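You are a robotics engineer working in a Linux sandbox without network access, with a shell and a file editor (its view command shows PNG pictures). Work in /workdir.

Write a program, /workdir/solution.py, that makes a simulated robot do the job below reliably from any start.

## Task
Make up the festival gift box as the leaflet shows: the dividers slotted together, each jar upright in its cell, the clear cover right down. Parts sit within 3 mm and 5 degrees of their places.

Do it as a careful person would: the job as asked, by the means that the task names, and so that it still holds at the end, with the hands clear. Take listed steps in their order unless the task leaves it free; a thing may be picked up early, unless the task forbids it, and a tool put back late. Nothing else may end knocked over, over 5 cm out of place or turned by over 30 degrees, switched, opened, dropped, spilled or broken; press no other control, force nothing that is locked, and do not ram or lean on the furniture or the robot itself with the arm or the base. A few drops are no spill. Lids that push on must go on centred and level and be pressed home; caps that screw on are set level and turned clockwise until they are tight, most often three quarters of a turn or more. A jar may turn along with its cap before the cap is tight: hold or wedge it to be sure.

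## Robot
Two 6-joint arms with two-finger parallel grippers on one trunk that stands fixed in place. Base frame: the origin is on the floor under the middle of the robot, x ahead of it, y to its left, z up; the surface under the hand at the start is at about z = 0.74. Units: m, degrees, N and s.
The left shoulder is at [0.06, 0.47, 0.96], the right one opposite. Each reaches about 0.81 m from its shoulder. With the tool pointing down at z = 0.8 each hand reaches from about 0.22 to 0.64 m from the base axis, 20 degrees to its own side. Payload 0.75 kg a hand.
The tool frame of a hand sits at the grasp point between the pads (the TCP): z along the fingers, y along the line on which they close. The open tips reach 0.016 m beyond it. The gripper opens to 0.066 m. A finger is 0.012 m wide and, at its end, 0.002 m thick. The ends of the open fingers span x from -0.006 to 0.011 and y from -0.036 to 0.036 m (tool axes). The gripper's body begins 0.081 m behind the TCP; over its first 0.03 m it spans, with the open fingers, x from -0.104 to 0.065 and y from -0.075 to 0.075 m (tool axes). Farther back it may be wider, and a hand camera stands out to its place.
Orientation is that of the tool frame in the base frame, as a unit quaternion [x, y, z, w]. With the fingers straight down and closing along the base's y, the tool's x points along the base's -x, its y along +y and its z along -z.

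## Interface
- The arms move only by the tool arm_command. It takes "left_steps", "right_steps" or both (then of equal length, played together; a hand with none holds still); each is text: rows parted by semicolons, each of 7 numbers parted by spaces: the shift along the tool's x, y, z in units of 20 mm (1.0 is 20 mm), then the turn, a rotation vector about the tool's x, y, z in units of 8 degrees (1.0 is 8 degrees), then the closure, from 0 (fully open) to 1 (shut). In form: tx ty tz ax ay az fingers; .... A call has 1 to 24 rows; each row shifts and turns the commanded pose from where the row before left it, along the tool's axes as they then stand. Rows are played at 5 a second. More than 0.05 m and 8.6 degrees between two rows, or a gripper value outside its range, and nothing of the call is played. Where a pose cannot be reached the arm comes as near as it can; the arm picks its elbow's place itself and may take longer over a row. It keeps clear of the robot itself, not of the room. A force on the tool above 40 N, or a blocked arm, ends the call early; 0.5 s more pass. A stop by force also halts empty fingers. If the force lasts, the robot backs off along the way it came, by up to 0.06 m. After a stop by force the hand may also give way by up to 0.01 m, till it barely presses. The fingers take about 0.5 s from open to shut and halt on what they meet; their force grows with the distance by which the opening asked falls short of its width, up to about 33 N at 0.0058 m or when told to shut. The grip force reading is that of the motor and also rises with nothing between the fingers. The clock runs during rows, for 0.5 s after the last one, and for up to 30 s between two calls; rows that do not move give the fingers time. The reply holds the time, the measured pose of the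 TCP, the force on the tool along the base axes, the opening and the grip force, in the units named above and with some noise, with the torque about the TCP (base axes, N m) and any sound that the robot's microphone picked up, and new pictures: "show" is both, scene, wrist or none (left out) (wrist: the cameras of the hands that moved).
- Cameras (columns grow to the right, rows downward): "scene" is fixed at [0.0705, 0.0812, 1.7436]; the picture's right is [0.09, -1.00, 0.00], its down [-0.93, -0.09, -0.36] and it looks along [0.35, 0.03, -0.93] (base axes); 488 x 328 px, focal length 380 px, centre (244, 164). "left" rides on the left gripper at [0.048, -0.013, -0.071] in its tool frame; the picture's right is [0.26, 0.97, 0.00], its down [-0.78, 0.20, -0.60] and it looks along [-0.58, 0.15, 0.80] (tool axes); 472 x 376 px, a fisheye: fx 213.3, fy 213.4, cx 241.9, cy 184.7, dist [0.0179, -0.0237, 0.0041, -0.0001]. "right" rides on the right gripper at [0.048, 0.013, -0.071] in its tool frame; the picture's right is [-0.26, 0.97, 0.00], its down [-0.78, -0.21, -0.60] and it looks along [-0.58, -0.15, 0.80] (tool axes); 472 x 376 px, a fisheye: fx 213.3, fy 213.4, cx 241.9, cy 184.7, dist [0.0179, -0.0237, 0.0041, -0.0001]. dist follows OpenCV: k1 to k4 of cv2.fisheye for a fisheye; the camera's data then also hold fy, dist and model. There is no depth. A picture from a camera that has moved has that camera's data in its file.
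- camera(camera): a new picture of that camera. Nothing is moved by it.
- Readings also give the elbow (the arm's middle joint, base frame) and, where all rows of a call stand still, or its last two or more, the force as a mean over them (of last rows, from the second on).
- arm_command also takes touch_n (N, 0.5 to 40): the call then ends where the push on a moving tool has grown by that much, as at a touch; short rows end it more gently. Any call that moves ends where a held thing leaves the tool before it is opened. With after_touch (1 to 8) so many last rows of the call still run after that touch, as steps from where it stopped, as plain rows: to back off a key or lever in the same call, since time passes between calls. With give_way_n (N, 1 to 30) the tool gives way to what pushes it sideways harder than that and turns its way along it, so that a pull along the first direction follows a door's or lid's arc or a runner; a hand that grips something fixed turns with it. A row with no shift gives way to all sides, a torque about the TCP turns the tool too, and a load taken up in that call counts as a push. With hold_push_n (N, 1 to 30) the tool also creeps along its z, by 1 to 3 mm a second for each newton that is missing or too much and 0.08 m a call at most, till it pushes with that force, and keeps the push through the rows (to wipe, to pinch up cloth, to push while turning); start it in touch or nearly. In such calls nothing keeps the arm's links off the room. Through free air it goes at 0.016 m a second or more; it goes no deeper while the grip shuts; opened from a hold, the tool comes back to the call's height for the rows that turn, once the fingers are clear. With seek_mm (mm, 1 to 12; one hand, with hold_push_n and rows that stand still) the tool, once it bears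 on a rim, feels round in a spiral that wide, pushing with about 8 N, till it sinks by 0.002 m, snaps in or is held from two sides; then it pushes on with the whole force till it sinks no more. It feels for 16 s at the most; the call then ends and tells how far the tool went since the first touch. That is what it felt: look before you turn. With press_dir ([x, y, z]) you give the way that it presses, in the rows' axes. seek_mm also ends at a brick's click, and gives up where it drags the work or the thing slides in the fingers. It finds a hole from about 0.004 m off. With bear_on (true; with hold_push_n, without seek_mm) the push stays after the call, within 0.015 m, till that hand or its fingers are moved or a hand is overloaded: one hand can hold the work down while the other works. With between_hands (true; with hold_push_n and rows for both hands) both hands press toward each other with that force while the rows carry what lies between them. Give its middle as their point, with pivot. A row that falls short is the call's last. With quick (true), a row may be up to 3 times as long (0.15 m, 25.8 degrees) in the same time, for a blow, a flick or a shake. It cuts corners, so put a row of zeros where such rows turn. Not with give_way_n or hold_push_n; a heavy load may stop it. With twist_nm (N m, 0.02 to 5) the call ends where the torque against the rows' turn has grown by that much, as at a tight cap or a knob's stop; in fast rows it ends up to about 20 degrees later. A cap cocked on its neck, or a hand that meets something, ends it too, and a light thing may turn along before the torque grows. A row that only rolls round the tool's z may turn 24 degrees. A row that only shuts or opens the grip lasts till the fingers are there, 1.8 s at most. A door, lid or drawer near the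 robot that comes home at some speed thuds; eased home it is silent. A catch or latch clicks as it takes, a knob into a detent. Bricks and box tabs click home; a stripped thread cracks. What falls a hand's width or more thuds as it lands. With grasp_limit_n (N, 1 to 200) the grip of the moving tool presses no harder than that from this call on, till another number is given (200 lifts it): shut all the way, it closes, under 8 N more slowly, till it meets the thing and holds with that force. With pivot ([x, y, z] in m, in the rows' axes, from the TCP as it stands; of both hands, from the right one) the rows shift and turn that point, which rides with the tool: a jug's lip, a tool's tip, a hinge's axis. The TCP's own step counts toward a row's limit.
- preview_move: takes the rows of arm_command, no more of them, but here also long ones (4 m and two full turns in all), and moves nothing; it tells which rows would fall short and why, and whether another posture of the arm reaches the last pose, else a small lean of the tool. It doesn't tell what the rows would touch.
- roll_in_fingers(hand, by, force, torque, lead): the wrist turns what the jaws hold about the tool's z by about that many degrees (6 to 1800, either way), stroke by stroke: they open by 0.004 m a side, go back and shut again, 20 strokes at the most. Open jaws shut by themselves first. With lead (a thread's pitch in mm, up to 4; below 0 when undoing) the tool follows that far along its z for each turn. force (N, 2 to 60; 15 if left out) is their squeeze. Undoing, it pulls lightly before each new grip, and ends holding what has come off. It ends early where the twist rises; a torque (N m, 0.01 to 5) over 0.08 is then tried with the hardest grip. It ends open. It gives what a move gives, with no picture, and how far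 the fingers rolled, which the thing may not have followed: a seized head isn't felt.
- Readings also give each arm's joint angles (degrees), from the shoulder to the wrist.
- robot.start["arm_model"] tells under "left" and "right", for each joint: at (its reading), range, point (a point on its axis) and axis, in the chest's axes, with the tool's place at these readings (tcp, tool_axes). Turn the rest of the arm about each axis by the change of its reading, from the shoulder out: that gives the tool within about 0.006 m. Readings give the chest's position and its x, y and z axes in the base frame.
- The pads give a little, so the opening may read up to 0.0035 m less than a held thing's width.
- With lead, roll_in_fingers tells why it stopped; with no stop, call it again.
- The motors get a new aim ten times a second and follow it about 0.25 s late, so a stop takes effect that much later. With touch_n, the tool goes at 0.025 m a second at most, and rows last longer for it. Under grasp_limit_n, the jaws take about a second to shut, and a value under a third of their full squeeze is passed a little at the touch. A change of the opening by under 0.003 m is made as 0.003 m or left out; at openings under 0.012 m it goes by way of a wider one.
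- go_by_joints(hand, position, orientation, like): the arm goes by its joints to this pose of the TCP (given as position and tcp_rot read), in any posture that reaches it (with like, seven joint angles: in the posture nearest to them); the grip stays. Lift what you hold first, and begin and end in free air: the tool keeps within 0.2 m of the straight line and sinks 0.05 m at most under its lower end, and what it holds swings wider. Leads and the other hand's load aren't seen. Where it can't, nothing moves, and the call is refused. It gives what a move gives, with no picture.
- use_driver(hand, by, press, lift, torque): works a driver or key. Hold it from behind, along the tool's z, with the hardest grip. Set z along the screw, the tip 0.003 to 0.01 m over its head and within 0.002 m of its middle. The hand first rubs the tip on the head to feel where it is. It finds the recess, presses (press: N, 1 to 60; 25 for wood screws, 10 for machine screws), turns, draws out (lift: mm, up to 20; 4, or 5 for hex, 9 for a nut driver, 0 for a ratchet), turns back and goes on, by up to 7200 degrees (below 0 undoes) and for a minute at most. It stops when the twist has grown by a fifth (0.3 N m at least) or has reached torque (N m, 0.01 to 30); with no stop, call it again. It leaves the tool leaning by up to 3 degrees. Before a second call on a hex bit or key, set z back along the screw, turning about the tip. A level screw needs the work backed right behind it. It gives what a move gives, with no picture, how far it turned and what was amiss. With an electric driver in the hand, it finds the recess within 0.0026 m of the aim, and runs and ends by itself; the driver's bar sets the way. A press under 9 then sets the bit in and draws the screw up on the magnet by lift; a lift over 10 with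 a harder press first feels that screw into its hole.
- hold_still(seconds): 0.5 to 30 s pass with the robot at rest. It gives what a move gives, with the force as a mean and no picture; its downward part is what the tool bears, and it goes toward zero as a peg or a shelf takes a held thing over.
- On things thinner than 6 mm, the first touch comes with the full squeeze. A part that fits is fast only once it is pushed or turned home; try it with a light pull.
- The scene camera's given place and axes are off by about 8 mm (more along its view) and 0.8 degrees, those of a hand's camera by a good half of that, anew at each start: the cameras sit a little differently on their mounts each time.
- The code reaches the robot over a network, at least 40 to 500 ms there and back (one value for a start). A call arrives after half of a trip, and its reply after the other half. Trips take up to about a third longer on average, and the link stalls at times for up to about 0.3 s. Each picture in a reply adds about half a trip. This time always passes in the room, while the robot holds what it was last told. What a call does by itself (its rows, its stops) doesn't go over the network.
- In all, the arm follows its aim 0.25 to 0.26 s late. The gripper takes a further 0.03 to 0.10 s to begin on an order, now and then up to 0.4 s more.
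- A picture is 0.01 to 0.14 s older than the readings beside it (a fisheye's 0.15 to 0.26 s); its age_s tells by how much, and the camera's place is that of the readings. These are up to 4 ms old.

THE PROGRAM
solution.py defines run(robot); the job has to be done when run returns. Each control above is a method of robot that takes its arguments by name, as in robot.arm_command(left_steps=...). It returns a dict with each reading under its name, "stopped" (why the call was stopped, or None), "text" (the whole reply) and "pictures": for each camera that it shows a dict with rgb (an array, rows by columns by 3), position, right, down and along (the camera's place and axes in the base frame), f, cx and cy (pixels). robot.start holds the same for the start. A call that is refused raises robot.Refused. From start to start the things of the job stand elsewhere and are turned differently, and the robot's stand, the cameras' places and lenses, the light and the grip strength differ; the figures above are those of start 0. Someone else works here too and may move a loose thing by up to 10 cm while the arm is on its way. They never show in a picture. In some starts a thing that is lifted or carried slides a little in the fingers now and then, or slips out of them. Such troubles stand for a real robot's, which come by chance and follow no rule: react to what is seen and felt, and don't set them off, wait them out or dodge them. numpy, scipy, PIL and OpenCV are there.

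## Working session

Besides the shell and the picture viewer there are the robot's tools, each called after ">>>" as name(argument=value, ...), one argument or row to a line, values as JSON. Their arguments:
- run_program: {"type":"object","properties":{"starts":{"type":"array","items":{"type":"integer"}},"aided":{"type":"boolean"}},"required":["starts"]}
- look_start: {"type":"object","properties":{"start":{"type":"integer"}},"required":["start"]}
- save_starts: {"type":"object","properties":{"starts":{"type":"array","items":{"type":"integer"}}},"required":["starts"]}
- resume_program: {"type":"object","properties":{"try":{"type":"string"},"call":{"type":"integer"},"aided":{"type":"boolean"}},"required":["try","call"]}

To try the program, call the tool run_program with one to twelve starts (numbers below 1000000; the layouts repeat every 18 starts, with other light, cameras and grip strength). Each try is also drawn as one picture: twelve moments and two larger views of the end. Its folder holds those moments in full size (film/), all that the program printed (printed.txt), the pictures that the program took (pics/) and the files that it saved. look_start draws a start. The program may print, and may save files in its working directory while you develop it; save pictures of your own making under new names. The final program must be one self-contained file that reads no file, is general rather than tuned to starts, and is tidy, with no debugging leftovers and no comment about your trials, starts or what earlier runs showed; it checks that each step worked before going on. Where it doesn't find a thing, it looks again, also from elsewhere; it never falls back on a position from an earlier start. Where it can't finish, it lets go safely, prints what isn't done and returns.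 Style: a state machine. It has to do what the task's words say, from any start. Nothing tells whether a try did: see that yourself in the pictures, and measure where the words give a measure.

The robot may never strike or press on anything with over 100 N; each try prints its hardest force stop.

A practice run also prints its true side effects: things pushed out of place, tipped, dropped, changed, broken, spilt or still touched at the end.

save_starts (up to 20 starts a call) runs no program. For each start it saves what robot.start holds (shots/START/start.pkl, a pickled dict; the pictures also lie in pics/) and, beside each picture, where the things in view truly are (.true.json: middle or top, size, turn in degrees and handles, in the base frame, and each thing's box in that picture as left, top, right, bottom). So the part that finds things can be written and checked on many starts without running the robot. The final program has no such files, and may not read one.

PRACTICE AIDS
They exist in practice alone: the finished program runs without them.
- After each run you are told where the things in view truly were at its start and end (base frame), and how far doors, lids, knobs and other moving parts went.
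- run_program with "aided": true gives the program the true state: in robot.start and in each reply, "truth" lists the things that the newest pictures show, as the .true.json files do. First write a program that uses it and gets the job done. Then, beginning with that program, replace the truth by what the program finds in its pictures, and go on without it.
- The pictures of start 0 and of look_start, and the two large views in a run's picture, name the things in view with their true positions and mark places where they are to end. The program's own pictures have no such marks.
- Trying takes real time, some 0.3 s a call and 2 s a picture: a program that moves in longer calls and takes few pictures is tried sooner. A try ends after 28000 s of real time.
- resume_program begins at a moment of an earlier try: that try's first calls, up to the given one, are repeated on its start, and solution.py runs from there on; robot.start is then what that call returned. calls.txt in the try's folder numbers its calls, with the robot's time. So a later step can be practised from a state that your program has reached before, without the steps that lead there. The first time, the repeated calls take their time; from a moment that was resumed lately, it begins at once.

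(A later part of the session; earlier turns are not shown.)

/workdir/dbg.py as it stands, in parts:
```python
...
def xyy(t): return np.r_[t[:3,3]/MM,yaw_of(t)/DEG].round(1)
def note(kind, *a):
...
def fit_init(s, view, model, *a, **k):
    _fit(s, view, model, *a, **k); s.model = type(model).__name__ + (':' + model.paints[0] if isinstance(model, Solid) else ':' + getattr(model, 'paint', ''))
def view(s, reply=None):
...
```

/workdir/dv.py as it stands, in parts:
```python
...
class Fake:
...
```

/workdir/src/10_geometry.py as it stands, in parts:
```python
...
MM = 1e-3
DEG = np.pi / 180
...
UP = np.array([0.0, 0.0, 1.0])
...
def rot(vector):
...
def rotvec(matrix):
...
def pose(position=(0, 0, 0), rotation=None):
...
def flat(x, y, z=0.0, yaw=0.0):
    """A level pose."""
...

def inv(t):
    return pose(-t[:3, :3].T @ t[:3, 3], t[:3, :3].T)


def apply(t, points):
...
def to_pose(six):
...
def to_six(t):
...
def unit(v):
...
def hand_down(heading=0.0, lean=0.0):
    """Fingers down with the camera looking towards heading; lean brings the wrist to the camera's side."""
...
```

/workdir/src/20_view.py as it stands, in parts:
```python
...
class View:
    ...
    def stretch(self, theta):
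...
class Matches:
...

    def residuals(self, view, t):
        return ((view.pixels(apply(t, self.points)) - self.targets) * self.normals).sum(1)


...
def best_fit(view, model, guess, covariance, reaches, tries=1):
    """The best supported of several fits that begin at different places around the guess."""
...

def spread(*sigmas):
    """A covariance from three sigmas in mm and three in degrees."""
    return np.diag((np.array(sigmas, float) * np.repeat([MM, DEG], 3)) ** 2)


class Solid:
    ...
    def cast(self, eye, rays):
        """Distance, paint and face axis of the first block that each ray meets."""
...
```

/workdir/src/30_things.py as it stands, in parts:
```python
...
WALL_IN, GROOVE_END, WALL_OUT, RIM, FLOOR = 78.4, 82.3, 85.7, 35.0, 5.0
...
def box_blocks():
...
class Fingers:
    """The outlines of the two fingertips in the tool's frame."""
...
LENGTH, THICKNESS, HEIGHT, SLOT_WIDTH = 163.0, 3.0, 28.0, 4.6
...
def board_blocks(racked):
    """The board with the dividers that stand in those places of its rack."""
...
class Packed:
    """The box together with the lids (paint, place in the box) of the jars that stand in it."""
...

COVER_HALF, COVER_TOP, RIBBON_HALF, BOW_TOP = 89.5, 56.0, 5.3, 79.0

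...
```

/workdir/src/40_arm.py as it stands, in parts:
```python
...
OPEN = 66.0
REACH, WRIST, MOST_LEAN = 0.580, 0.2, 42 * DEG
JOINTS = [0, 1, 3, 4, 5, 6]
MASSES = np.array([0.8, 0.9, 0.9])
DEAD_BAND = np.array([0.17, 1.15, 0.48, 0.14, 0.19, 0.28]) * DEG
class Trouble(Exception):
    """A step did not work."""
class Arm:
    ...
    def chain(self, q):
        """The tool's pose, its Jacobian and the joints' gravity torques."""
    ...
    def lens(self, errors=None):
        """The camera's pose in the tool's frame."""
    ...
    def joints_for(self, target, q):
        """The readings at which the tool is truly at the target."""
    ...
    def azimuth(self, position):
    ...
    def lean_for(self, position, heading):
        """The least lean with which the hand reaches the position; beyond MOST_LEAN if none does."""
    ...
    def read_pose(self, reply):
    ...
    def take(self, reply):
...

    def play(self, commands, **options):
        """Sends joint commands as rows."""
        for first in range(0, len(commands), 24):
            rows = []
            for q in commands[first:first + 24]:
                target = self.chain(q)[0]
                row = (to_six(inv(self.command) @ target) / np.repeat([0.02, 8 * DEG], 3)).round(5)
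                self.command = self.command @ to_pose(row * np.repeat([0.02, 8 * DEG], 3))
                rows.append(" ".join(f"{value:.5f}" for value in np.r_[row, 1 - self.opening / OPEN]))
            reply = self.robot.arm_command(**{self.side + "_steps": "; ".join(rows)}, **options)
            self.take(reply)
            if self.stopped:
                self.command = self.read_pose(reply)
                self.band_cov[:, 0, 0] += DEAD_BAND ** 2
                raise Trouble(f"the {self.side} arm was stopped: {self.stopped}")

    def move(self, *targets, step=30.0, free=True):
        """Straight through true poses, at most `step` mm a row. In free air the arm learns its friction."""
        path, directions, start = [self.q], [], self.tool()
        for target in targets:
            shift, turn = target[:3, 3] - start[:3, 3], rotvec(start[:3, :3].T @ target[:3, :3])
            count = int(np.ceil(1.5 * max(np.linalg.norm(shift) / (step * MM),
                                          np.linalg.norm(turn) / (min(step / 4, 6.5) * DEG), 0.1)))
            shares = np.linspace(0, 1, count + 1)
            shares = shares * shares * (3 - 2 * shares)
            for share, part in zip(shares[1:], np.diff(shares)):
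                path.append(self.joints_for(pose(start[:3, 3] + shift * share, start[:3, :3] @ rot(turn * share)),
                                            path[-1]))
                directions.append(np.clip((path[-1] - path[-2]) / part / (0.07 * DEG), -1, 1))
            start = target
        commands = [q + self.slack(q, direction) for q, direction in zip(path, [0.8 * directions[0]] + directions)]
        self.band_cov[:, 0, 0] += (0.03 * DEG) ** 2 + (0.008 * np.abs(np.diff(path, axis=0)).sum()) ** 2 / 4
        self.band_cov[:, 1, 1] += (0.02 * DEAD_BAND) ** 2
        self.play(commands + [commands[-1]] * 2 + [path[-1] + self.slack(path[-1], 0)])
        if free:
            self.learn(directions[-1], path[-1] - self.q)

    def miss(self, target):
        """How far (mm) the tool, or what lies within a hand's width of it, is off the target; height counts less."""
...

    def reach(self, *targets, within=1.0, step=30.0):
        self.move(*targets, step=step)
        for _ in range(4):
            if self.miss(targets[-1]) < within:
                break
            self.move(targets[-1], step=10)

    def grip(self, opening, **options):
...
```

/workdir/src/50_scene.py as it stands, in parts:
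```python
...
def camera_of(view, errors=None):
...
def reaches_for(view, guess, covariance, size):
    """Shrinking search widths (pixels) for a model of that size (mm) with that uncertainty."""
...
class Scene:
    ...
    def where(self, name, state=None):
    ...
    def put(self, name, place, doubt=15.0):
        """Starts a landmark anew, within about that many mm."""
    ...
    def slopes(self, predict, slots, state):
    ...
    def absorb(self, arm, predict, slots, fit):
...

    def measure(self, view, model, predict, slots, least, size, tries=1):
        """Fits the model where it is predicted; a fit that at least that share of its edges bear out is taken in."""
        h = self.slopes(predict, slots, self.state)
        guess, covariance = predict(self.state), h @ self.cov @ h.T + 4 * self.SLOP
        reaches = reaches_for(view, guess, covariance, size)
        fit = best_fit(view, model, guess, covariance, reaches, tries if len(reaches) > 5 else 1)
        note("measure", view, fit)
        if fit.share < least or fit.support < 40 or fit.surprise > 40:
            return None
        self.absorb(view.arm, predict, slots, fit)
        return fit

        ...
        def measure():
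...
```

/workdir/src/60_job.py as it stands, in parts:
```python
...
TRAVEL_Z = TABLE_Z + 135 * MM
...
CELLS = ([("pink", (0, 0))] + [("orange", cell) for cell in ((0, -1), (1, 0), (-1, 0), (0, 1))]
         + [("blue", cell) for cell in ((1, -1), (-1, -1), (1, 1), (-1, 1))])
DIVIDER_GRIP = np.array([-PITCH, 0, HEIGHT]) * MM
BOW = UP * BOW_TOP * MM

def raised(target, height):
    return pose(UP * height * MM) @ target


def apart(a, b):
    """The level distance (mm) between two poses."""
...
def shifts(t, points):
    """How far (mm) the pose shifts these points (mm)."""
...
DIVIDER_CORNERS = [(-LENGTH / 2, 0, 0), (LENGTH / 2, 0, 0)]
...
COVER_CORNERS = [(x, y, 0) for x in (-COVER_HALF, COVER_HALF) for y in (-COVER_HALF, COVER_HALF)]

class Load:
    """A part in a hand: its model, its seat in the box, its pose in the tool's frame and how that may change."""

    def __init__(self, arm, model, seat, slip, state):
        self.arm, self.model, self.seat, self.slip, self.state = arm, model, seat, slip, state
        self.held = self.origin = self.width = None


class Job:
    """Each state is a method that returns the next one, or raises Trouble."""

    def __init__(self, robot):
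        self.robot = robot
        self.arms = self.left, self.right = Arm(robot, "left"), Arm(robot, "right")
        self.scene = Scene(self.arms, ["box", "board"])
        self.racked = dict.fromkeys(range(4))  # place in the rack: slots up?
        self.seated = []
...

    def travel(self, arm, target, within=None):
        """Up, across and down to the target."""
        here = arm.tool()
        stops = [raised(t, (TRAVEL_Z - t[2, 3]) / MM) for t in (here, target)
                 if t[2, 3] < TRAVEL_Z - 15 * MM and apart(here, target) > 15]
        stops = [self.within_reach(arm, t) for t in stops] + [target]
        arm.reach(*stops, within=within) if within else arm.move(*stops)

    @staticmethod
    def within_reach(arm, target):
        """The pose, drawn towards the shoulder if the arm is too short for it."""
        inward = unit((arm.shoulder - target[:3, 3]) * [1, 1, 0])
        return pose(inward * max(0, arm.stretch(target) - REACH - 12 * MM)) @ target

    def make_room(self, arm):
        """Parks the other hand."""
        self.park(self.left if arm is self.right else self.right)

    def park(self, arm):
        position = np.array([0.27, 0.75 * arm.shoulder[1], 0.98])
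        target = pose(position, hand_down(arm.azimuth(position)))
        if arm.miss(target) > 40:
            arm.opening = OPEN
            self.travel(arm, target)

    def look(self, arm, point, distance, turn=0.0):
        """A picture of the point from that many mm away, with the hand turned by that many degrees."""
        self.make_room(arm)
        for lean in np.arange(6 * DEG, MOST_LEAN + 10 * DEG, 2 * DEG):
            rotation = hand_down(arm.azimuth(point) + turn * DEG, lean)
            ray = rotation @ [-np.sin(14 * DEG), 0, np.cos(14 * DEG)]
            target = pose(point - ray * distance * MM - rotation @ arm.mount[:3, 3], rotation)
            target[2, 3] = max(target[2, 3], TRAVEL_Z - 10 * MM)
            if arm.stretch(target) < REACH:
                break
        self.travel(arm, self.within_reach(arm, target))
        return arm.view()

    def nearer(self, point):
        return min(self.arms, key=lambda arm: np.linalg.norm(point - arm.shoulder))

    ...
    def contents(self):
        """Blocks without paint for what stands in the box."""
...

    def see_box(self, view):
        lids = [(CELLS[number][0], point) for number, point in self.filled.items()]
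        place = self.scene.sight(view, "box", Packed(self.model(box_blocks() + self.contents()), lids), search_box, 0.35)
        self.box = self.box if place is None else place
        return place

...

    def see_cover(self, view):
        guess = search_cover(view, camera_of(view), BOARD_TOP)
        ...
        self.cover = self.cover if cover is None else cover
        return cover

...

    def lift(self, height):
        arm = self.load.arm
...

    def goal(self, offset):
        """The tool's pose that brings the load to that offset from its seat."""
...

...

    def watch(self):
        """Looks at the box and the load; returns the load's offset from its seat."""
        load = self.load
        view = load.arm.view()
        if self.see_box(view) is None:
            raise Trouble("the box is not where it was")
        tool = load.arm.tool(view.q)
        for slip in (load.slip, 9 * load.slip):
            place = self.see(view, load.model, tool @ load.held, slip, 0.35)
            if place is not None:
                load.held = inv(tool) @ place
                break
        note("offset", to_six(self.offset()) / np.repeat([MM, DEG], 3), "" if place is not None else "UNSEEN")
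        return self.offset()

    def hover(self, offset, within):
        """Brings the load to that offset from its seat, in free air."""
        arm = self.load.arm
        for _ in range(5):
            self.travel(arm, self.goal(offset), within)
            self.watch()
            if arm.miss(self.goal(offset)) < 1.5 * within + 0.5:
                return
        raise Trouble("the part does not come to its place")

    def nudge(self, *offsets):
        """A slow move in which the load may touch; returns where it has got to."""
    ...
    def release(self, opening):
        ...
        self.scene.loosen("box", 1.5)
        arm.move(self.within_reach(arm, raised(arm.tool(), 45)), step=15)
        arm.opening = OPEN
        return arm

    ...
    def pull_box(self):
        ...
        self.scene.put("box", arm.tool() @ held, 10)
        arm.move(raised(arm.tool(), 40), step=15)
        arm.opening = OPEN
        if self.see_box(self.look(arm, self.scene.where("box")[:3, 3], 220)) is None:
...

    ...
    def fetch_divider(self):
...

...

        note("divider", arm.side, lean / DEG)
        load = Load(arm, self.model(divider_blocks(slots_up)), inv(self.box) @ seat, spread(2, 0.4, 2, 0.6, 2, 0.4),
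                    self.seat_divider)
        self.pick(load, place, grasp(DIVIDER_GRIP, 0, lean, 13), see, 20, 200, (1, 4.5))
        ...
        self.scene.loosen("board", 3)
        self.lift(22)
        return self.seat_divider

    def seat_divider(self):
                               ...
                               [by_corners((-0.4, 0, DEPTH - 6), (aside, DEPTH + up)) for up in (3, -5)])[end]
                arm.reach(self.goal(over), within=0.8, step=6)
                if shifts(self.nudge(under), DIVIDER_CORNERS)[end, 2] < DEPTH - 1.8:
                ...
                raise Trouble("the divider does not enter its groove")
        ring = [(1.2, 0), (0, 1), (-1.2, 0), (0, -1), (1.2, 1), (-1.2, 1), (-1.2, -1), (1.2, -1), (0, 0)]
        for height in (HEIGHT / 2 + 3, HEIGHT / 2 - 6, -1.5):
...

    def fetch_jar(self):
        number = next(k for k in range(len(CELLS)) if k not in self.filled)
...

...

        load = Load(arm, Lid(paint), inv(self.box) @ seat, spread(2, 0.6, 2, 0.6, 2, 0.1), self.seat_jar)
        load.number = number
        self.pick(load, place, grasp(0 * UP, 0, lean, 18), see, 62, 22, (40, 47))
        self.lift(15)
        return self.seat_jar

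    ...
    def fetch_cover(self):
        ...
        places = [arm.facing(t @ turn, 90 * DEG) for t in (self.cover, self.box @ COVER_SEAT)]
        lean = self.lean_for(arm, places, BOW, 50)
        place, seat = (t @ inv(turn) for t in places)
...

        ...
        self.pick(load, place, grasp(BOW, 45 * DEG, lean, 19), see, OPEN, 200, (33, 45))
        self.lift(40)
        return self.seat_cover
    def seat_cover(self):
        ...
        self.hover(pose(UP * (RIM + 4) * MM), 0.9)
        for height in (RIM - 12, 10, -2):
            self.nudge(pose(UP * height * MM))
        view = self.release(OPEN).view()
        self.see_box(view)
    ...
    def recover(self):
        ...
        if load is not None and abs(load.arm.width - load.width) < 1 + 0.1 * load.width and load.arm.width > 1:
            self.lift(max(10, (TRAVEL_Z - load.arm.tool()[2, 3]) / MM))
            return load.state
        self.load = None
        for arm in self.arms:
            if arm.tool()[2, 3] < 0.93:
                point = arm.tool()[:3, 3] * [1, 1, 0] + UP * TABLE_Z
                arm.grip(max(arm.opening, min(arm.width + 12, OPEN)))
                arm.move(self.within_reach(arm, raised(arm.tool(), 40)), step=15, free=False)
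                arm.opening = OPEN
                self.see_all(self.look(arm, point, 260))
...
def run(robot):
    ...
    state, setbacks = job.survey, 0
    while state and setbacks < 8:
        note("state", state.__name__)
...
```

```bash
cd /workdir && python3 - <<'E'
p='src/20_view.py'; s=open(p).read()
s=s.replace('''    def residuals(self, view, t):''','''    def keep(self, which):
        self.expected *= which.mean() if len(which) else 1
        for name in ("points", "normals", "targets", "weights"):
            setattr(self, name, getattr(self, name)[which])
        return self

    def residuals(self, view, t):''')
s=s.replace('''def spread(*sigmas):
    """A covariance from three sigmas in mm and three in degrees."""
    return np.diag((np.array(sigmas, float) * np.repeat([MM, DEG], 3)) ** 2)
''','''def spread(*sigmas, about=(0, 0, 0)):
    """A covariance from three sigmas in mm and three in degrees, for turns about that point."""
    lever = np.eye(6)
    lever[:3, 3:] = np.cross(about, np.eye(3)).T
    return lever @ np.diag((np.array(sigmas, float) * np.repeat([MM, DEG], 3)) ** 2) @ lever.T
''')
s+='''

class Screened:
    """A model of which only those points count that a solid (with its pose in the camera's frame) leaves in view."""

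    def __init__(self, model, solid, place):
        self.model, self.solid, self.back = model, solid, inv(place)

    def match(self, view, t, reach):
        matches = self.model.match(view, t, reach)
        rays = apply(self.back @ t, matches.points) - UP * 2 * MM - self.back[:3, 3]
        return matches.keep(self.solid.cast(self.back[:3, 3], unit(rays))[0] > np.linalg.norm(rays, axis=1) - MM)
'''
open(p,'w').write(s)

p='src/30_things.py'; s=open(p).read()
s=s.replace("89.5, 56.0, 5.3, 79.0","89.5, 57.4, 5.3, 79.0")
open(p,'w').write(s)

p='src/40_arm.py'; s=open(p).read()
a=s.index('    def play(self'); b=s.index('    def move(self')
s=s[:a]+'''    def play(self, commands, **options):
        """Sends joint commands as rows."""
        rows, command = [], self.command
        for q in commands:
            row = to_six(inv(command) @ self.chain(q)[0]) / ROW
            if max(np.linalg.norm(row[:3]) / 2.4, np.linalg.norm(row[3:])) > 1:
                rows.append(row / 2)
                command = command @ to_pose(row / 2 * ROW)
                row = to_six(inv(command) @ self.chain(q)[0]) / ROW
            rows.append(row)
            command = command @ to_pose(row * ROW)
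        for first in range(0, len(rows), 24):
            part = np.round(rows[first:first + 24], 5)
            text = "; ".join(" ".join(f"{value:.5f}" for value in (*row, 1 - self.opening / OPEN)) for row in part)
            reply = self.robot.arm_command(**{self.side + "_steps": text}, **options)
            self.take(reply)
            for row in part:
                self.command = self.command @ to_pose(row * ROW)
            if self.stopped:
                self.command = self.read_pose(reply)
                self.band_cov[:, 0, 0] += DEAD_BAND ** 2
                raise Trouble(f"the {self.side} arm was stopped: {self.stopped}")

'''+s[b:]
s=s.replace("JOINTS = [0, 1, 3, 4, 5, 6]\n","ROW = np.repeat([20 * MM, 8 * DEG], 3)\nJOINTS = [0, 1, 3, 4, 5, 6]\n")
s=s.replace('''    def reach(self, *targets, within=1.0, step=30.0):
        self.move(*targets, step=step)
        for _ in range(4):
            if self.miss(targets[-1]) < within:
                break
            self.move(targets[-1], step=10)
''','''    def reach(self, *targets, within=1.0, step=30.0, free=True):
        self.move(*targets, step=step, free=free)
        for _ in range(4 if free else 2):
            if self.miss(targets[-1]) < within:
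                break
            self.move(targets[-1], step=10, free=free)

    def within_reach(self, target):
        """The pose, drawn towards the shoulder if the arm is too short for it."""
        inward = unit((self.shoulder - target[:3, 3]) * [1, 1, 0])
        return pose(inward * max(0, self.stretch(target) - REACH - 12 * MM)) @ target

    def rise(self, height, free=True):
        self.move(self.within_reach(raised(self.tool(), height)), step=14, free=free)
''')
open(p,'w').write(s)

p='src/10_geometry.py'; s=open(p).read()
s=s.replace('''def inv(t):''','''def raised(t, height):
    return pose(UP * height * MM) @ t


def inv(t):''')
open(p,'w').write(s)

p='src/50_scene.py'; s=open(p).read()
a=s.index('    def measure(self')
s=s[:a]+'''    def fit(self, view, model, predict, slots, size, tries):
        """Fits the model where it is predicted."""
        h = self.slopes(predict, slots, self.state)
        guess, covariance = predict(self.state), h @ self.cov @ h.T + 4 * self.SLOP
        reaches = reaches_for(view, guess, covariance, size)
        fit = best_fit(view, model, guess, covariance, reaches, tries if len(reaches) > 5 else 1)
        note("measure", view, fit)
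        return fit

    def measure_fingers(self, view):
        slot = self.slots[view.arm]

        def predict(state):
            return inv(view.arm.lens(state[slot]))

        fit = self.fit(view, Fingers(view.opening), predict, slot[9:], 30, 3)
        if fit.share > 0.6:
            self.absorb(view.arm, predict, slot[9:], fit)

    def sight(self, view, name, model, finder, least):
        """The landmark's pose in the camera's frame, or None. It is searched for if it fits badly where it was."""
        slots = np.r_[self.slots[view.arm], self.slots[name]]

        def predict(state):
            return inv(camera_of(view, state[self.slots[view.arm]])) @ self.where(name, state)

        def sound(fit, share):
            return fit is not None and fit.share > share and fit.support > 50 and fit.surprise < 40

        fit = self.fit(view, model, predict, slots, 100, 4) if name in self.found else None
        place = None if sound(fit, 0.55) else finder(view, camera_of(view), self.where(name) if fit else None)
        if place is not None:
            kept = self.state.copy(), self.cov.copy(), set(self.found)
            self.put(name, place)
            other = self.fit(view, model, predict, slots, 100, 4)
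            if sound(other, least + 0.1) and (not sound(fit, least) or other.support > 1.2 * fit.support):
                fit = other
            else:
                self.state, self.cov, self.found = kept
        if not sound(fit, least):
            return None
        self.absorb(view.arm, predict, slots, fit)
        return fit.pose
'''
open(p,'w').write(s)

p='src/60_job.py'; s=open(p).read()
s=s.replace('''def raised(target, height):
    return pose(UP * height * MM) @ target


''','')
a=s.index('class Load:'); b=s.index('class Job:')
s=s[:a]+'''class Load:
    """A part in a hand, with its model, its seat in the box, the covariance of its slips and the state that seats it.

    `held` is its pose in the tool's frame; a `watcher` is the other hand, looking on."""

    def __init__(self, arm, model, seat, slip, state, number=None, watcher=None):
        self.arm, self.model, self.seat, self.slip, self.state = arm, model, seat, slip, state
        self.number, self.watcher = number, watcher
        self.held = self.origin = self.width = None


'''+s[b:]
a=s.index('    def travel(self'); b=s.index('    def nearer(self')
s=s[:a]+'''    def travel(self, arm, target, within=None):
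        """Up, across and down to the target."""
        here, load = arm.tool(), self.load
        height = TRAVEL_Z + (25 * MM if load and load.arm is arm and isinstance(load.model, Cover) else 0)
        stops = [arm.within_reach(raised(t, (height - t[2, 3]) / MM)) for t in (here, target)
                 if t[2, 3] < height - 8 * MM and apart(here, target) > 15] + [target]
        arm.reach(*stops, within=within) if within else arm.move(*stops)

    def other(self, arm):
        return self.left if arm is self.right else self.right

    def make_room(self, arm, *places):
        """Parks the other hand if it is near any of these places."""
        if min(apart(self.other(arm).tool(), place) for place in places) < 330:
            self.park(self.other(arm))

    def park(self, arm):
        position = np.array([0.27, 0.75 * arm.shoulder[1], 0.98])
        target = pose(position, hand_down(arm.azimuth(position)))
        if arm.miss(target) > 40:
            arm.opening = OPEN
            self.travel(arm, target)

    @staticmethod
    def vantage(arm, point, distance, turn, least=6, ahead=14):
        """The tool's pose that has the point that many mm from the camera and degrees ahead of the fingers."""
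        for lean in np.arange(least * DEG, MOST_LEAN + 10 * DEG, 2 * DEG):
            rotation = hand_down(arm.azimuth(point) + turn * DEG, lean)
            ray = rotation @ [-np.sin(ahead * DEG), 0, np.cos(ahead * DEG)]
            target = pose(point - ray * distance * MM - rotation @ arm.mount[:3, 3], rotation)
            target[2, 3] = max(target[2, 3], TRAVEL_Z - 5 * MM)
            if arm.stretch(target) < REACH:
                break
        return arm.within_reach(target)

    def look(self, arm, point, distance, turn=0.0):
        """A picture of the point from that many mm away, with the hand turned by that many degrees."""
        target = self.vantage(arm, point, distance, turn)
        self.make_room(arm, target)
        self.travel(arm, target)
        return arm.view()

    def post(self, arm):
        """Puts the idle hand where it sees the box from the side."""
        target = self.vantage(arm, raised(self.box, 25)[:3, 3], 330, 10 * np.sign(arm.shoulder[1]), 32, 22)
        if arm.miss(target) > 25:
            arm.opening = OPEN
            self.travel(arm, target)

'''+s[b:]
a=s.index('    def see_box(self'); b=s.index('    def see_cover(self')
s=s[:a]+'''    def box_solid(self):
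        return self.model(box_blocks() + self.contents())

    def see_box(self, view):
        lids = [(CELLS[number][0], point) for number, point in self.filled.items()]
        place = self.scene.sight(view, "box", Packed(self.box_solid(), lids), search_box, 0.25)
        if place is not None:
            self.box = place = camera_of(view) @ place
        return place

    def see_board(self, view):
        place = self.scene.sight(view, "board", self.model(board_blocks(self.racked)), search_board, 0.4)
        return None if place is None else camera_of(view) @ place

    @staticmethod
    def fit(view, model, guess, covariance, least):
        """The fit of a thing that is about where it is guessed (in the camera's frame), or None."""
        fit = best_fit(view, model, guess, covariance, reaches_for(view, guess, covariance, 60), 4)
        note("see", view, fit)
        return fit if fit.share > least and fit.support > 12 else None

    def see(self, view, model, guess, covariance, least):
        fit = self.fit(view, model, inv(camera_of(view)) @ guess, covariance, least)
        return None if fit is None else camera_of(view) @ fit.pose

'''+s[b:]
s=s.replace('''        self.make_room(arm)
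        arm.opening = opening''','''        self.make_room(arm, place, place if load.watcher else self.box)
        arm.opening = opening''')
a=s.index('    def lift(self'); b=s.index('    def goal(self')
s=s[:a]+s[b:]
a=s.index('    def watch(self'); b=s.index('    def hover(self')
s=s[:a]+'''    def watch(self):
        """Looks at the box and the load; returns the load's offset from its seat."""
        load = self.load
        views = [arm.view() for arm in (load.watcher, load.arm) if arm]
        boxes = [self.see_box(view) for view in views]
        if any(box is None for box in boxes):
            raise Trouble("the box is not where it was")
        tool, covariance = load.arm.tool(views[-1].q), load.slip
        for view, box in zip(views, boxes):
            box = inv(camera_of(view)) @ box
            to_camera = box @ inv(self.box) @ tool
            model = Screened(load.model, self.box_solid(), box) if load.watcher else load.model
            fit = self.fit(view, model, to_camera @ load.held, covariance, 0.4)
            if fit is None and view is views[0]:
                covariance = 9 * covariance
                fit = self.fit(view, model, to_camera @ load.held, covariance, 0.3)
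            if fit is not None:
                load.held = inv(to_camera) @ fit.pose
                covariance = np.linalg.inv(np.linalg.inv(covariance) + fit.info)
            elif view is views[0]:
                note("UNSEEN")
                break
        note("offset", to_six(self.offset()) / np.repeat([MM, DEG], 3), to_six(load.held)[:3] / MM)
        return self.offset()

'''+s[b:]
s=s.replace('''            self.travel(arm, self.goal(offset), within)
            self.watch()''','''            self.travel(arm, self.goal(offset), within)
            if self.load.watcher:
                self.post(self.load.watcher)
            self.watch()''')
s=s.replace("        arm.move(self.within_reach(arm, raised(arm.tool(), 45)), step=15)\n","        arm.rise(45)\n")
s=s.replace("        arm.move(raised(arm.tool(), 40), step=15)\n","        arm.rise(40)\n")
s=s.replace('''spread(2, 0.4, 2, 0.6, 2, 0.4),
                    self.seat_divider)''','''
                    spread(1.5, 0.3, 2, 0.5, 1.5, 0.3, about=DIVIDER_GRIP), self.seat_divider, number, self.other(arm))''').replace("inv(self.box) @ seat, \n","inv(self.box) @ seat,\n")
s=s.replace("self.lift(22)","arm.rise(22, free=False)").replace("self.lift(15)","arm.rise(15, free=False)").replace("self.lift(40)","arm.rise(40, free=False)")
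s=s.replace("arm.reach(self.goal(over), within=0.8, step=6)","arm.reach(self.goal(over), within=0.8, step=6, free=not end)")
a=s.index('        ring = [(1.2'); b=s.index('    def fetch_jar(self')
s=s[:a]+'''        ring = np.array([(1, 0), (0, 1), (-1, 0), (0, -1), (1, 1), (-1, 1), (-1, -1), (1, -1), (0, 0)]) * 1.2
        for height in (HEIGHT / 2 + 3, HEIGHT / 2 - 6, -1.5):
            for attempt in range(6):
                now = self.offset()[:3, 3] / MM
                way = now[:2] + (ring if attempt > 1 else ring[-1:])
                offset = self.nudge(*(pose(np.r_[point, max(height, now[2] - 5 if attempt else 0, -1.5) - (height < 0)] * MM) for point in way))
                if shifts(offset, DIVIDER_CORNERS)[:, 2].max() < max(height + 3, 1.6):
                    break
            else:
                raise Trouble("the divider does not go down")
        load = self.load
        self.release(14)
        view = load.watcher.view()
        box = self.see_box(view)
        model = Screened(load.model, self.box_solid(), inv(camera_of(view)) @ self.box)
        place = self.see(view, model, self.box @ load.seat, spread(1, 0.5, 4, 1, 2, 0.3), 0.3)
        note("placed", None if place is None else shifts(inv(self.box @ load.seat) @ place, DIVIDER_CORNERS).ravel())
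        self.seated.append(load.number)
        return self.next_part

'''+s[b:]
s=s.replace('''self.seat_jar)
        load.number = number
''','''self.seat_jar, number)
''')
s=s.replace("lean = self.lean_for(arm, places, BOW, 50)","lean = self.lean_for(arm, places, BOW, 70)")
s=s.replace('''        for height in (RIM - 12, 10, -2):
            self.nudge(pose(UP * height * MM))
''','''        for height in (RIM - 12, 8, -1.5):
            for _ in range(3):
                if shifts(self.nudge(pose(UP * height * MM)), COVER_CORNERS)[:, 2].max() < max(height + 4, 2):
                    break
            else:
                raise Trouble("the cover does not go down")
''')
s=s.replace("            self.lift(max(10, (TRAVEL_Z - load.arm.tool()[2, 3]) / MM))\n","            load.arm.rise(max(10, (TRAVEL_Z - load.arm.tool()[2, 3]) / MM), free=False)\n")
s=s.replace("                arm.move(self.within_reach(arm, raised(arm.tool(), 40)), step=15, free=False)\n","                arm.rise(40, free=False)\n")
s=s.replace("            if arm.tool()[2, 3] < 0.93:","            if arm.tool()[2, 3] < 0.905:")
s=s.replace("setbacks < 8","setbacks < 12")
open(p,'w').write(s)
p='dbg.py'; s=open(p).read()
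s=s.replace("s.model = type(model).__name__ + (","model = model.model if isinstance(model, Screened) else model; s.model = type(model).__name__ + (")
open(p,'w').write(s)
E
grep -n "within_reach(arm\|self.lift\|make_room" src/60_job.py; cat > only_div.py <<'E'
Job.fetch_jar = lambda s: None
E
python3 build.py dbg.py only_div.py && python3 - <<'E'
from dv import *
for st,x,y,yaw in ((0,.345,.04,0),(2,.34,.1,0),(5,.42,.04,12),(17,.42,.076,0)):
    job=Job(Fake(load(st))); box=flat(x,y,.74,yaw*DEG)
    for arm in job.arms:
        t=job.vantage(arm,raised(box,25)[:3,3],330,10*np.sign(arm.shoulder[1]),32,22); q=arm.q; a=arm.tool()
        for sh in np.linspace(0,1,10): q=arm.joints_for(pose(a[:3,3]+(t[:3,3]-a[:3,3])*sh,a[:3,:3]@rot(rotvec(a[:3,:3].T@t[:3,:3])*sh)),q)
        print(st,arm.side,xyy(t)[:3],(q/DEG).round(),round(arm.stretch(t),2))
E
```

```text
115:    def make_room(self, arm, *places):
142:        self.make_room(arm, target)
252:        self.make_room(arm, place, place if load.watcher else self.box)
0 left [224.7 185.8 925.4] [ 66. -15. 140. -23.  27.  38.] 0.26
0 right [ 235.  -114.5  923.9] [ 68.  -2. 127. -21.  27.  34.] 0.32
2 left [209.9 237.2 925. ] [ 66. -26. 148. -24.  30.  41.] 0.22
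2 right [238.7 -59.6 924.5] [ 70.   6. 116. -18.  29.  30.] 0.37
5 left [283.4 171.5 924.4] [ 58.  -7. 131. -22.  26.  35.] 0.3
5 right [ 295.6 -102.3  924.6] [ 61.   4. 118. -19.  28.  31.] 0.36
17 left [278.2 201.  925.5] [ 57. -12. 136. -23.  27.  37.] 0.28
17 right [299.2 -69.9 924.5] [ 63.   9. 112. -17.  30.  29.] 0.39
```

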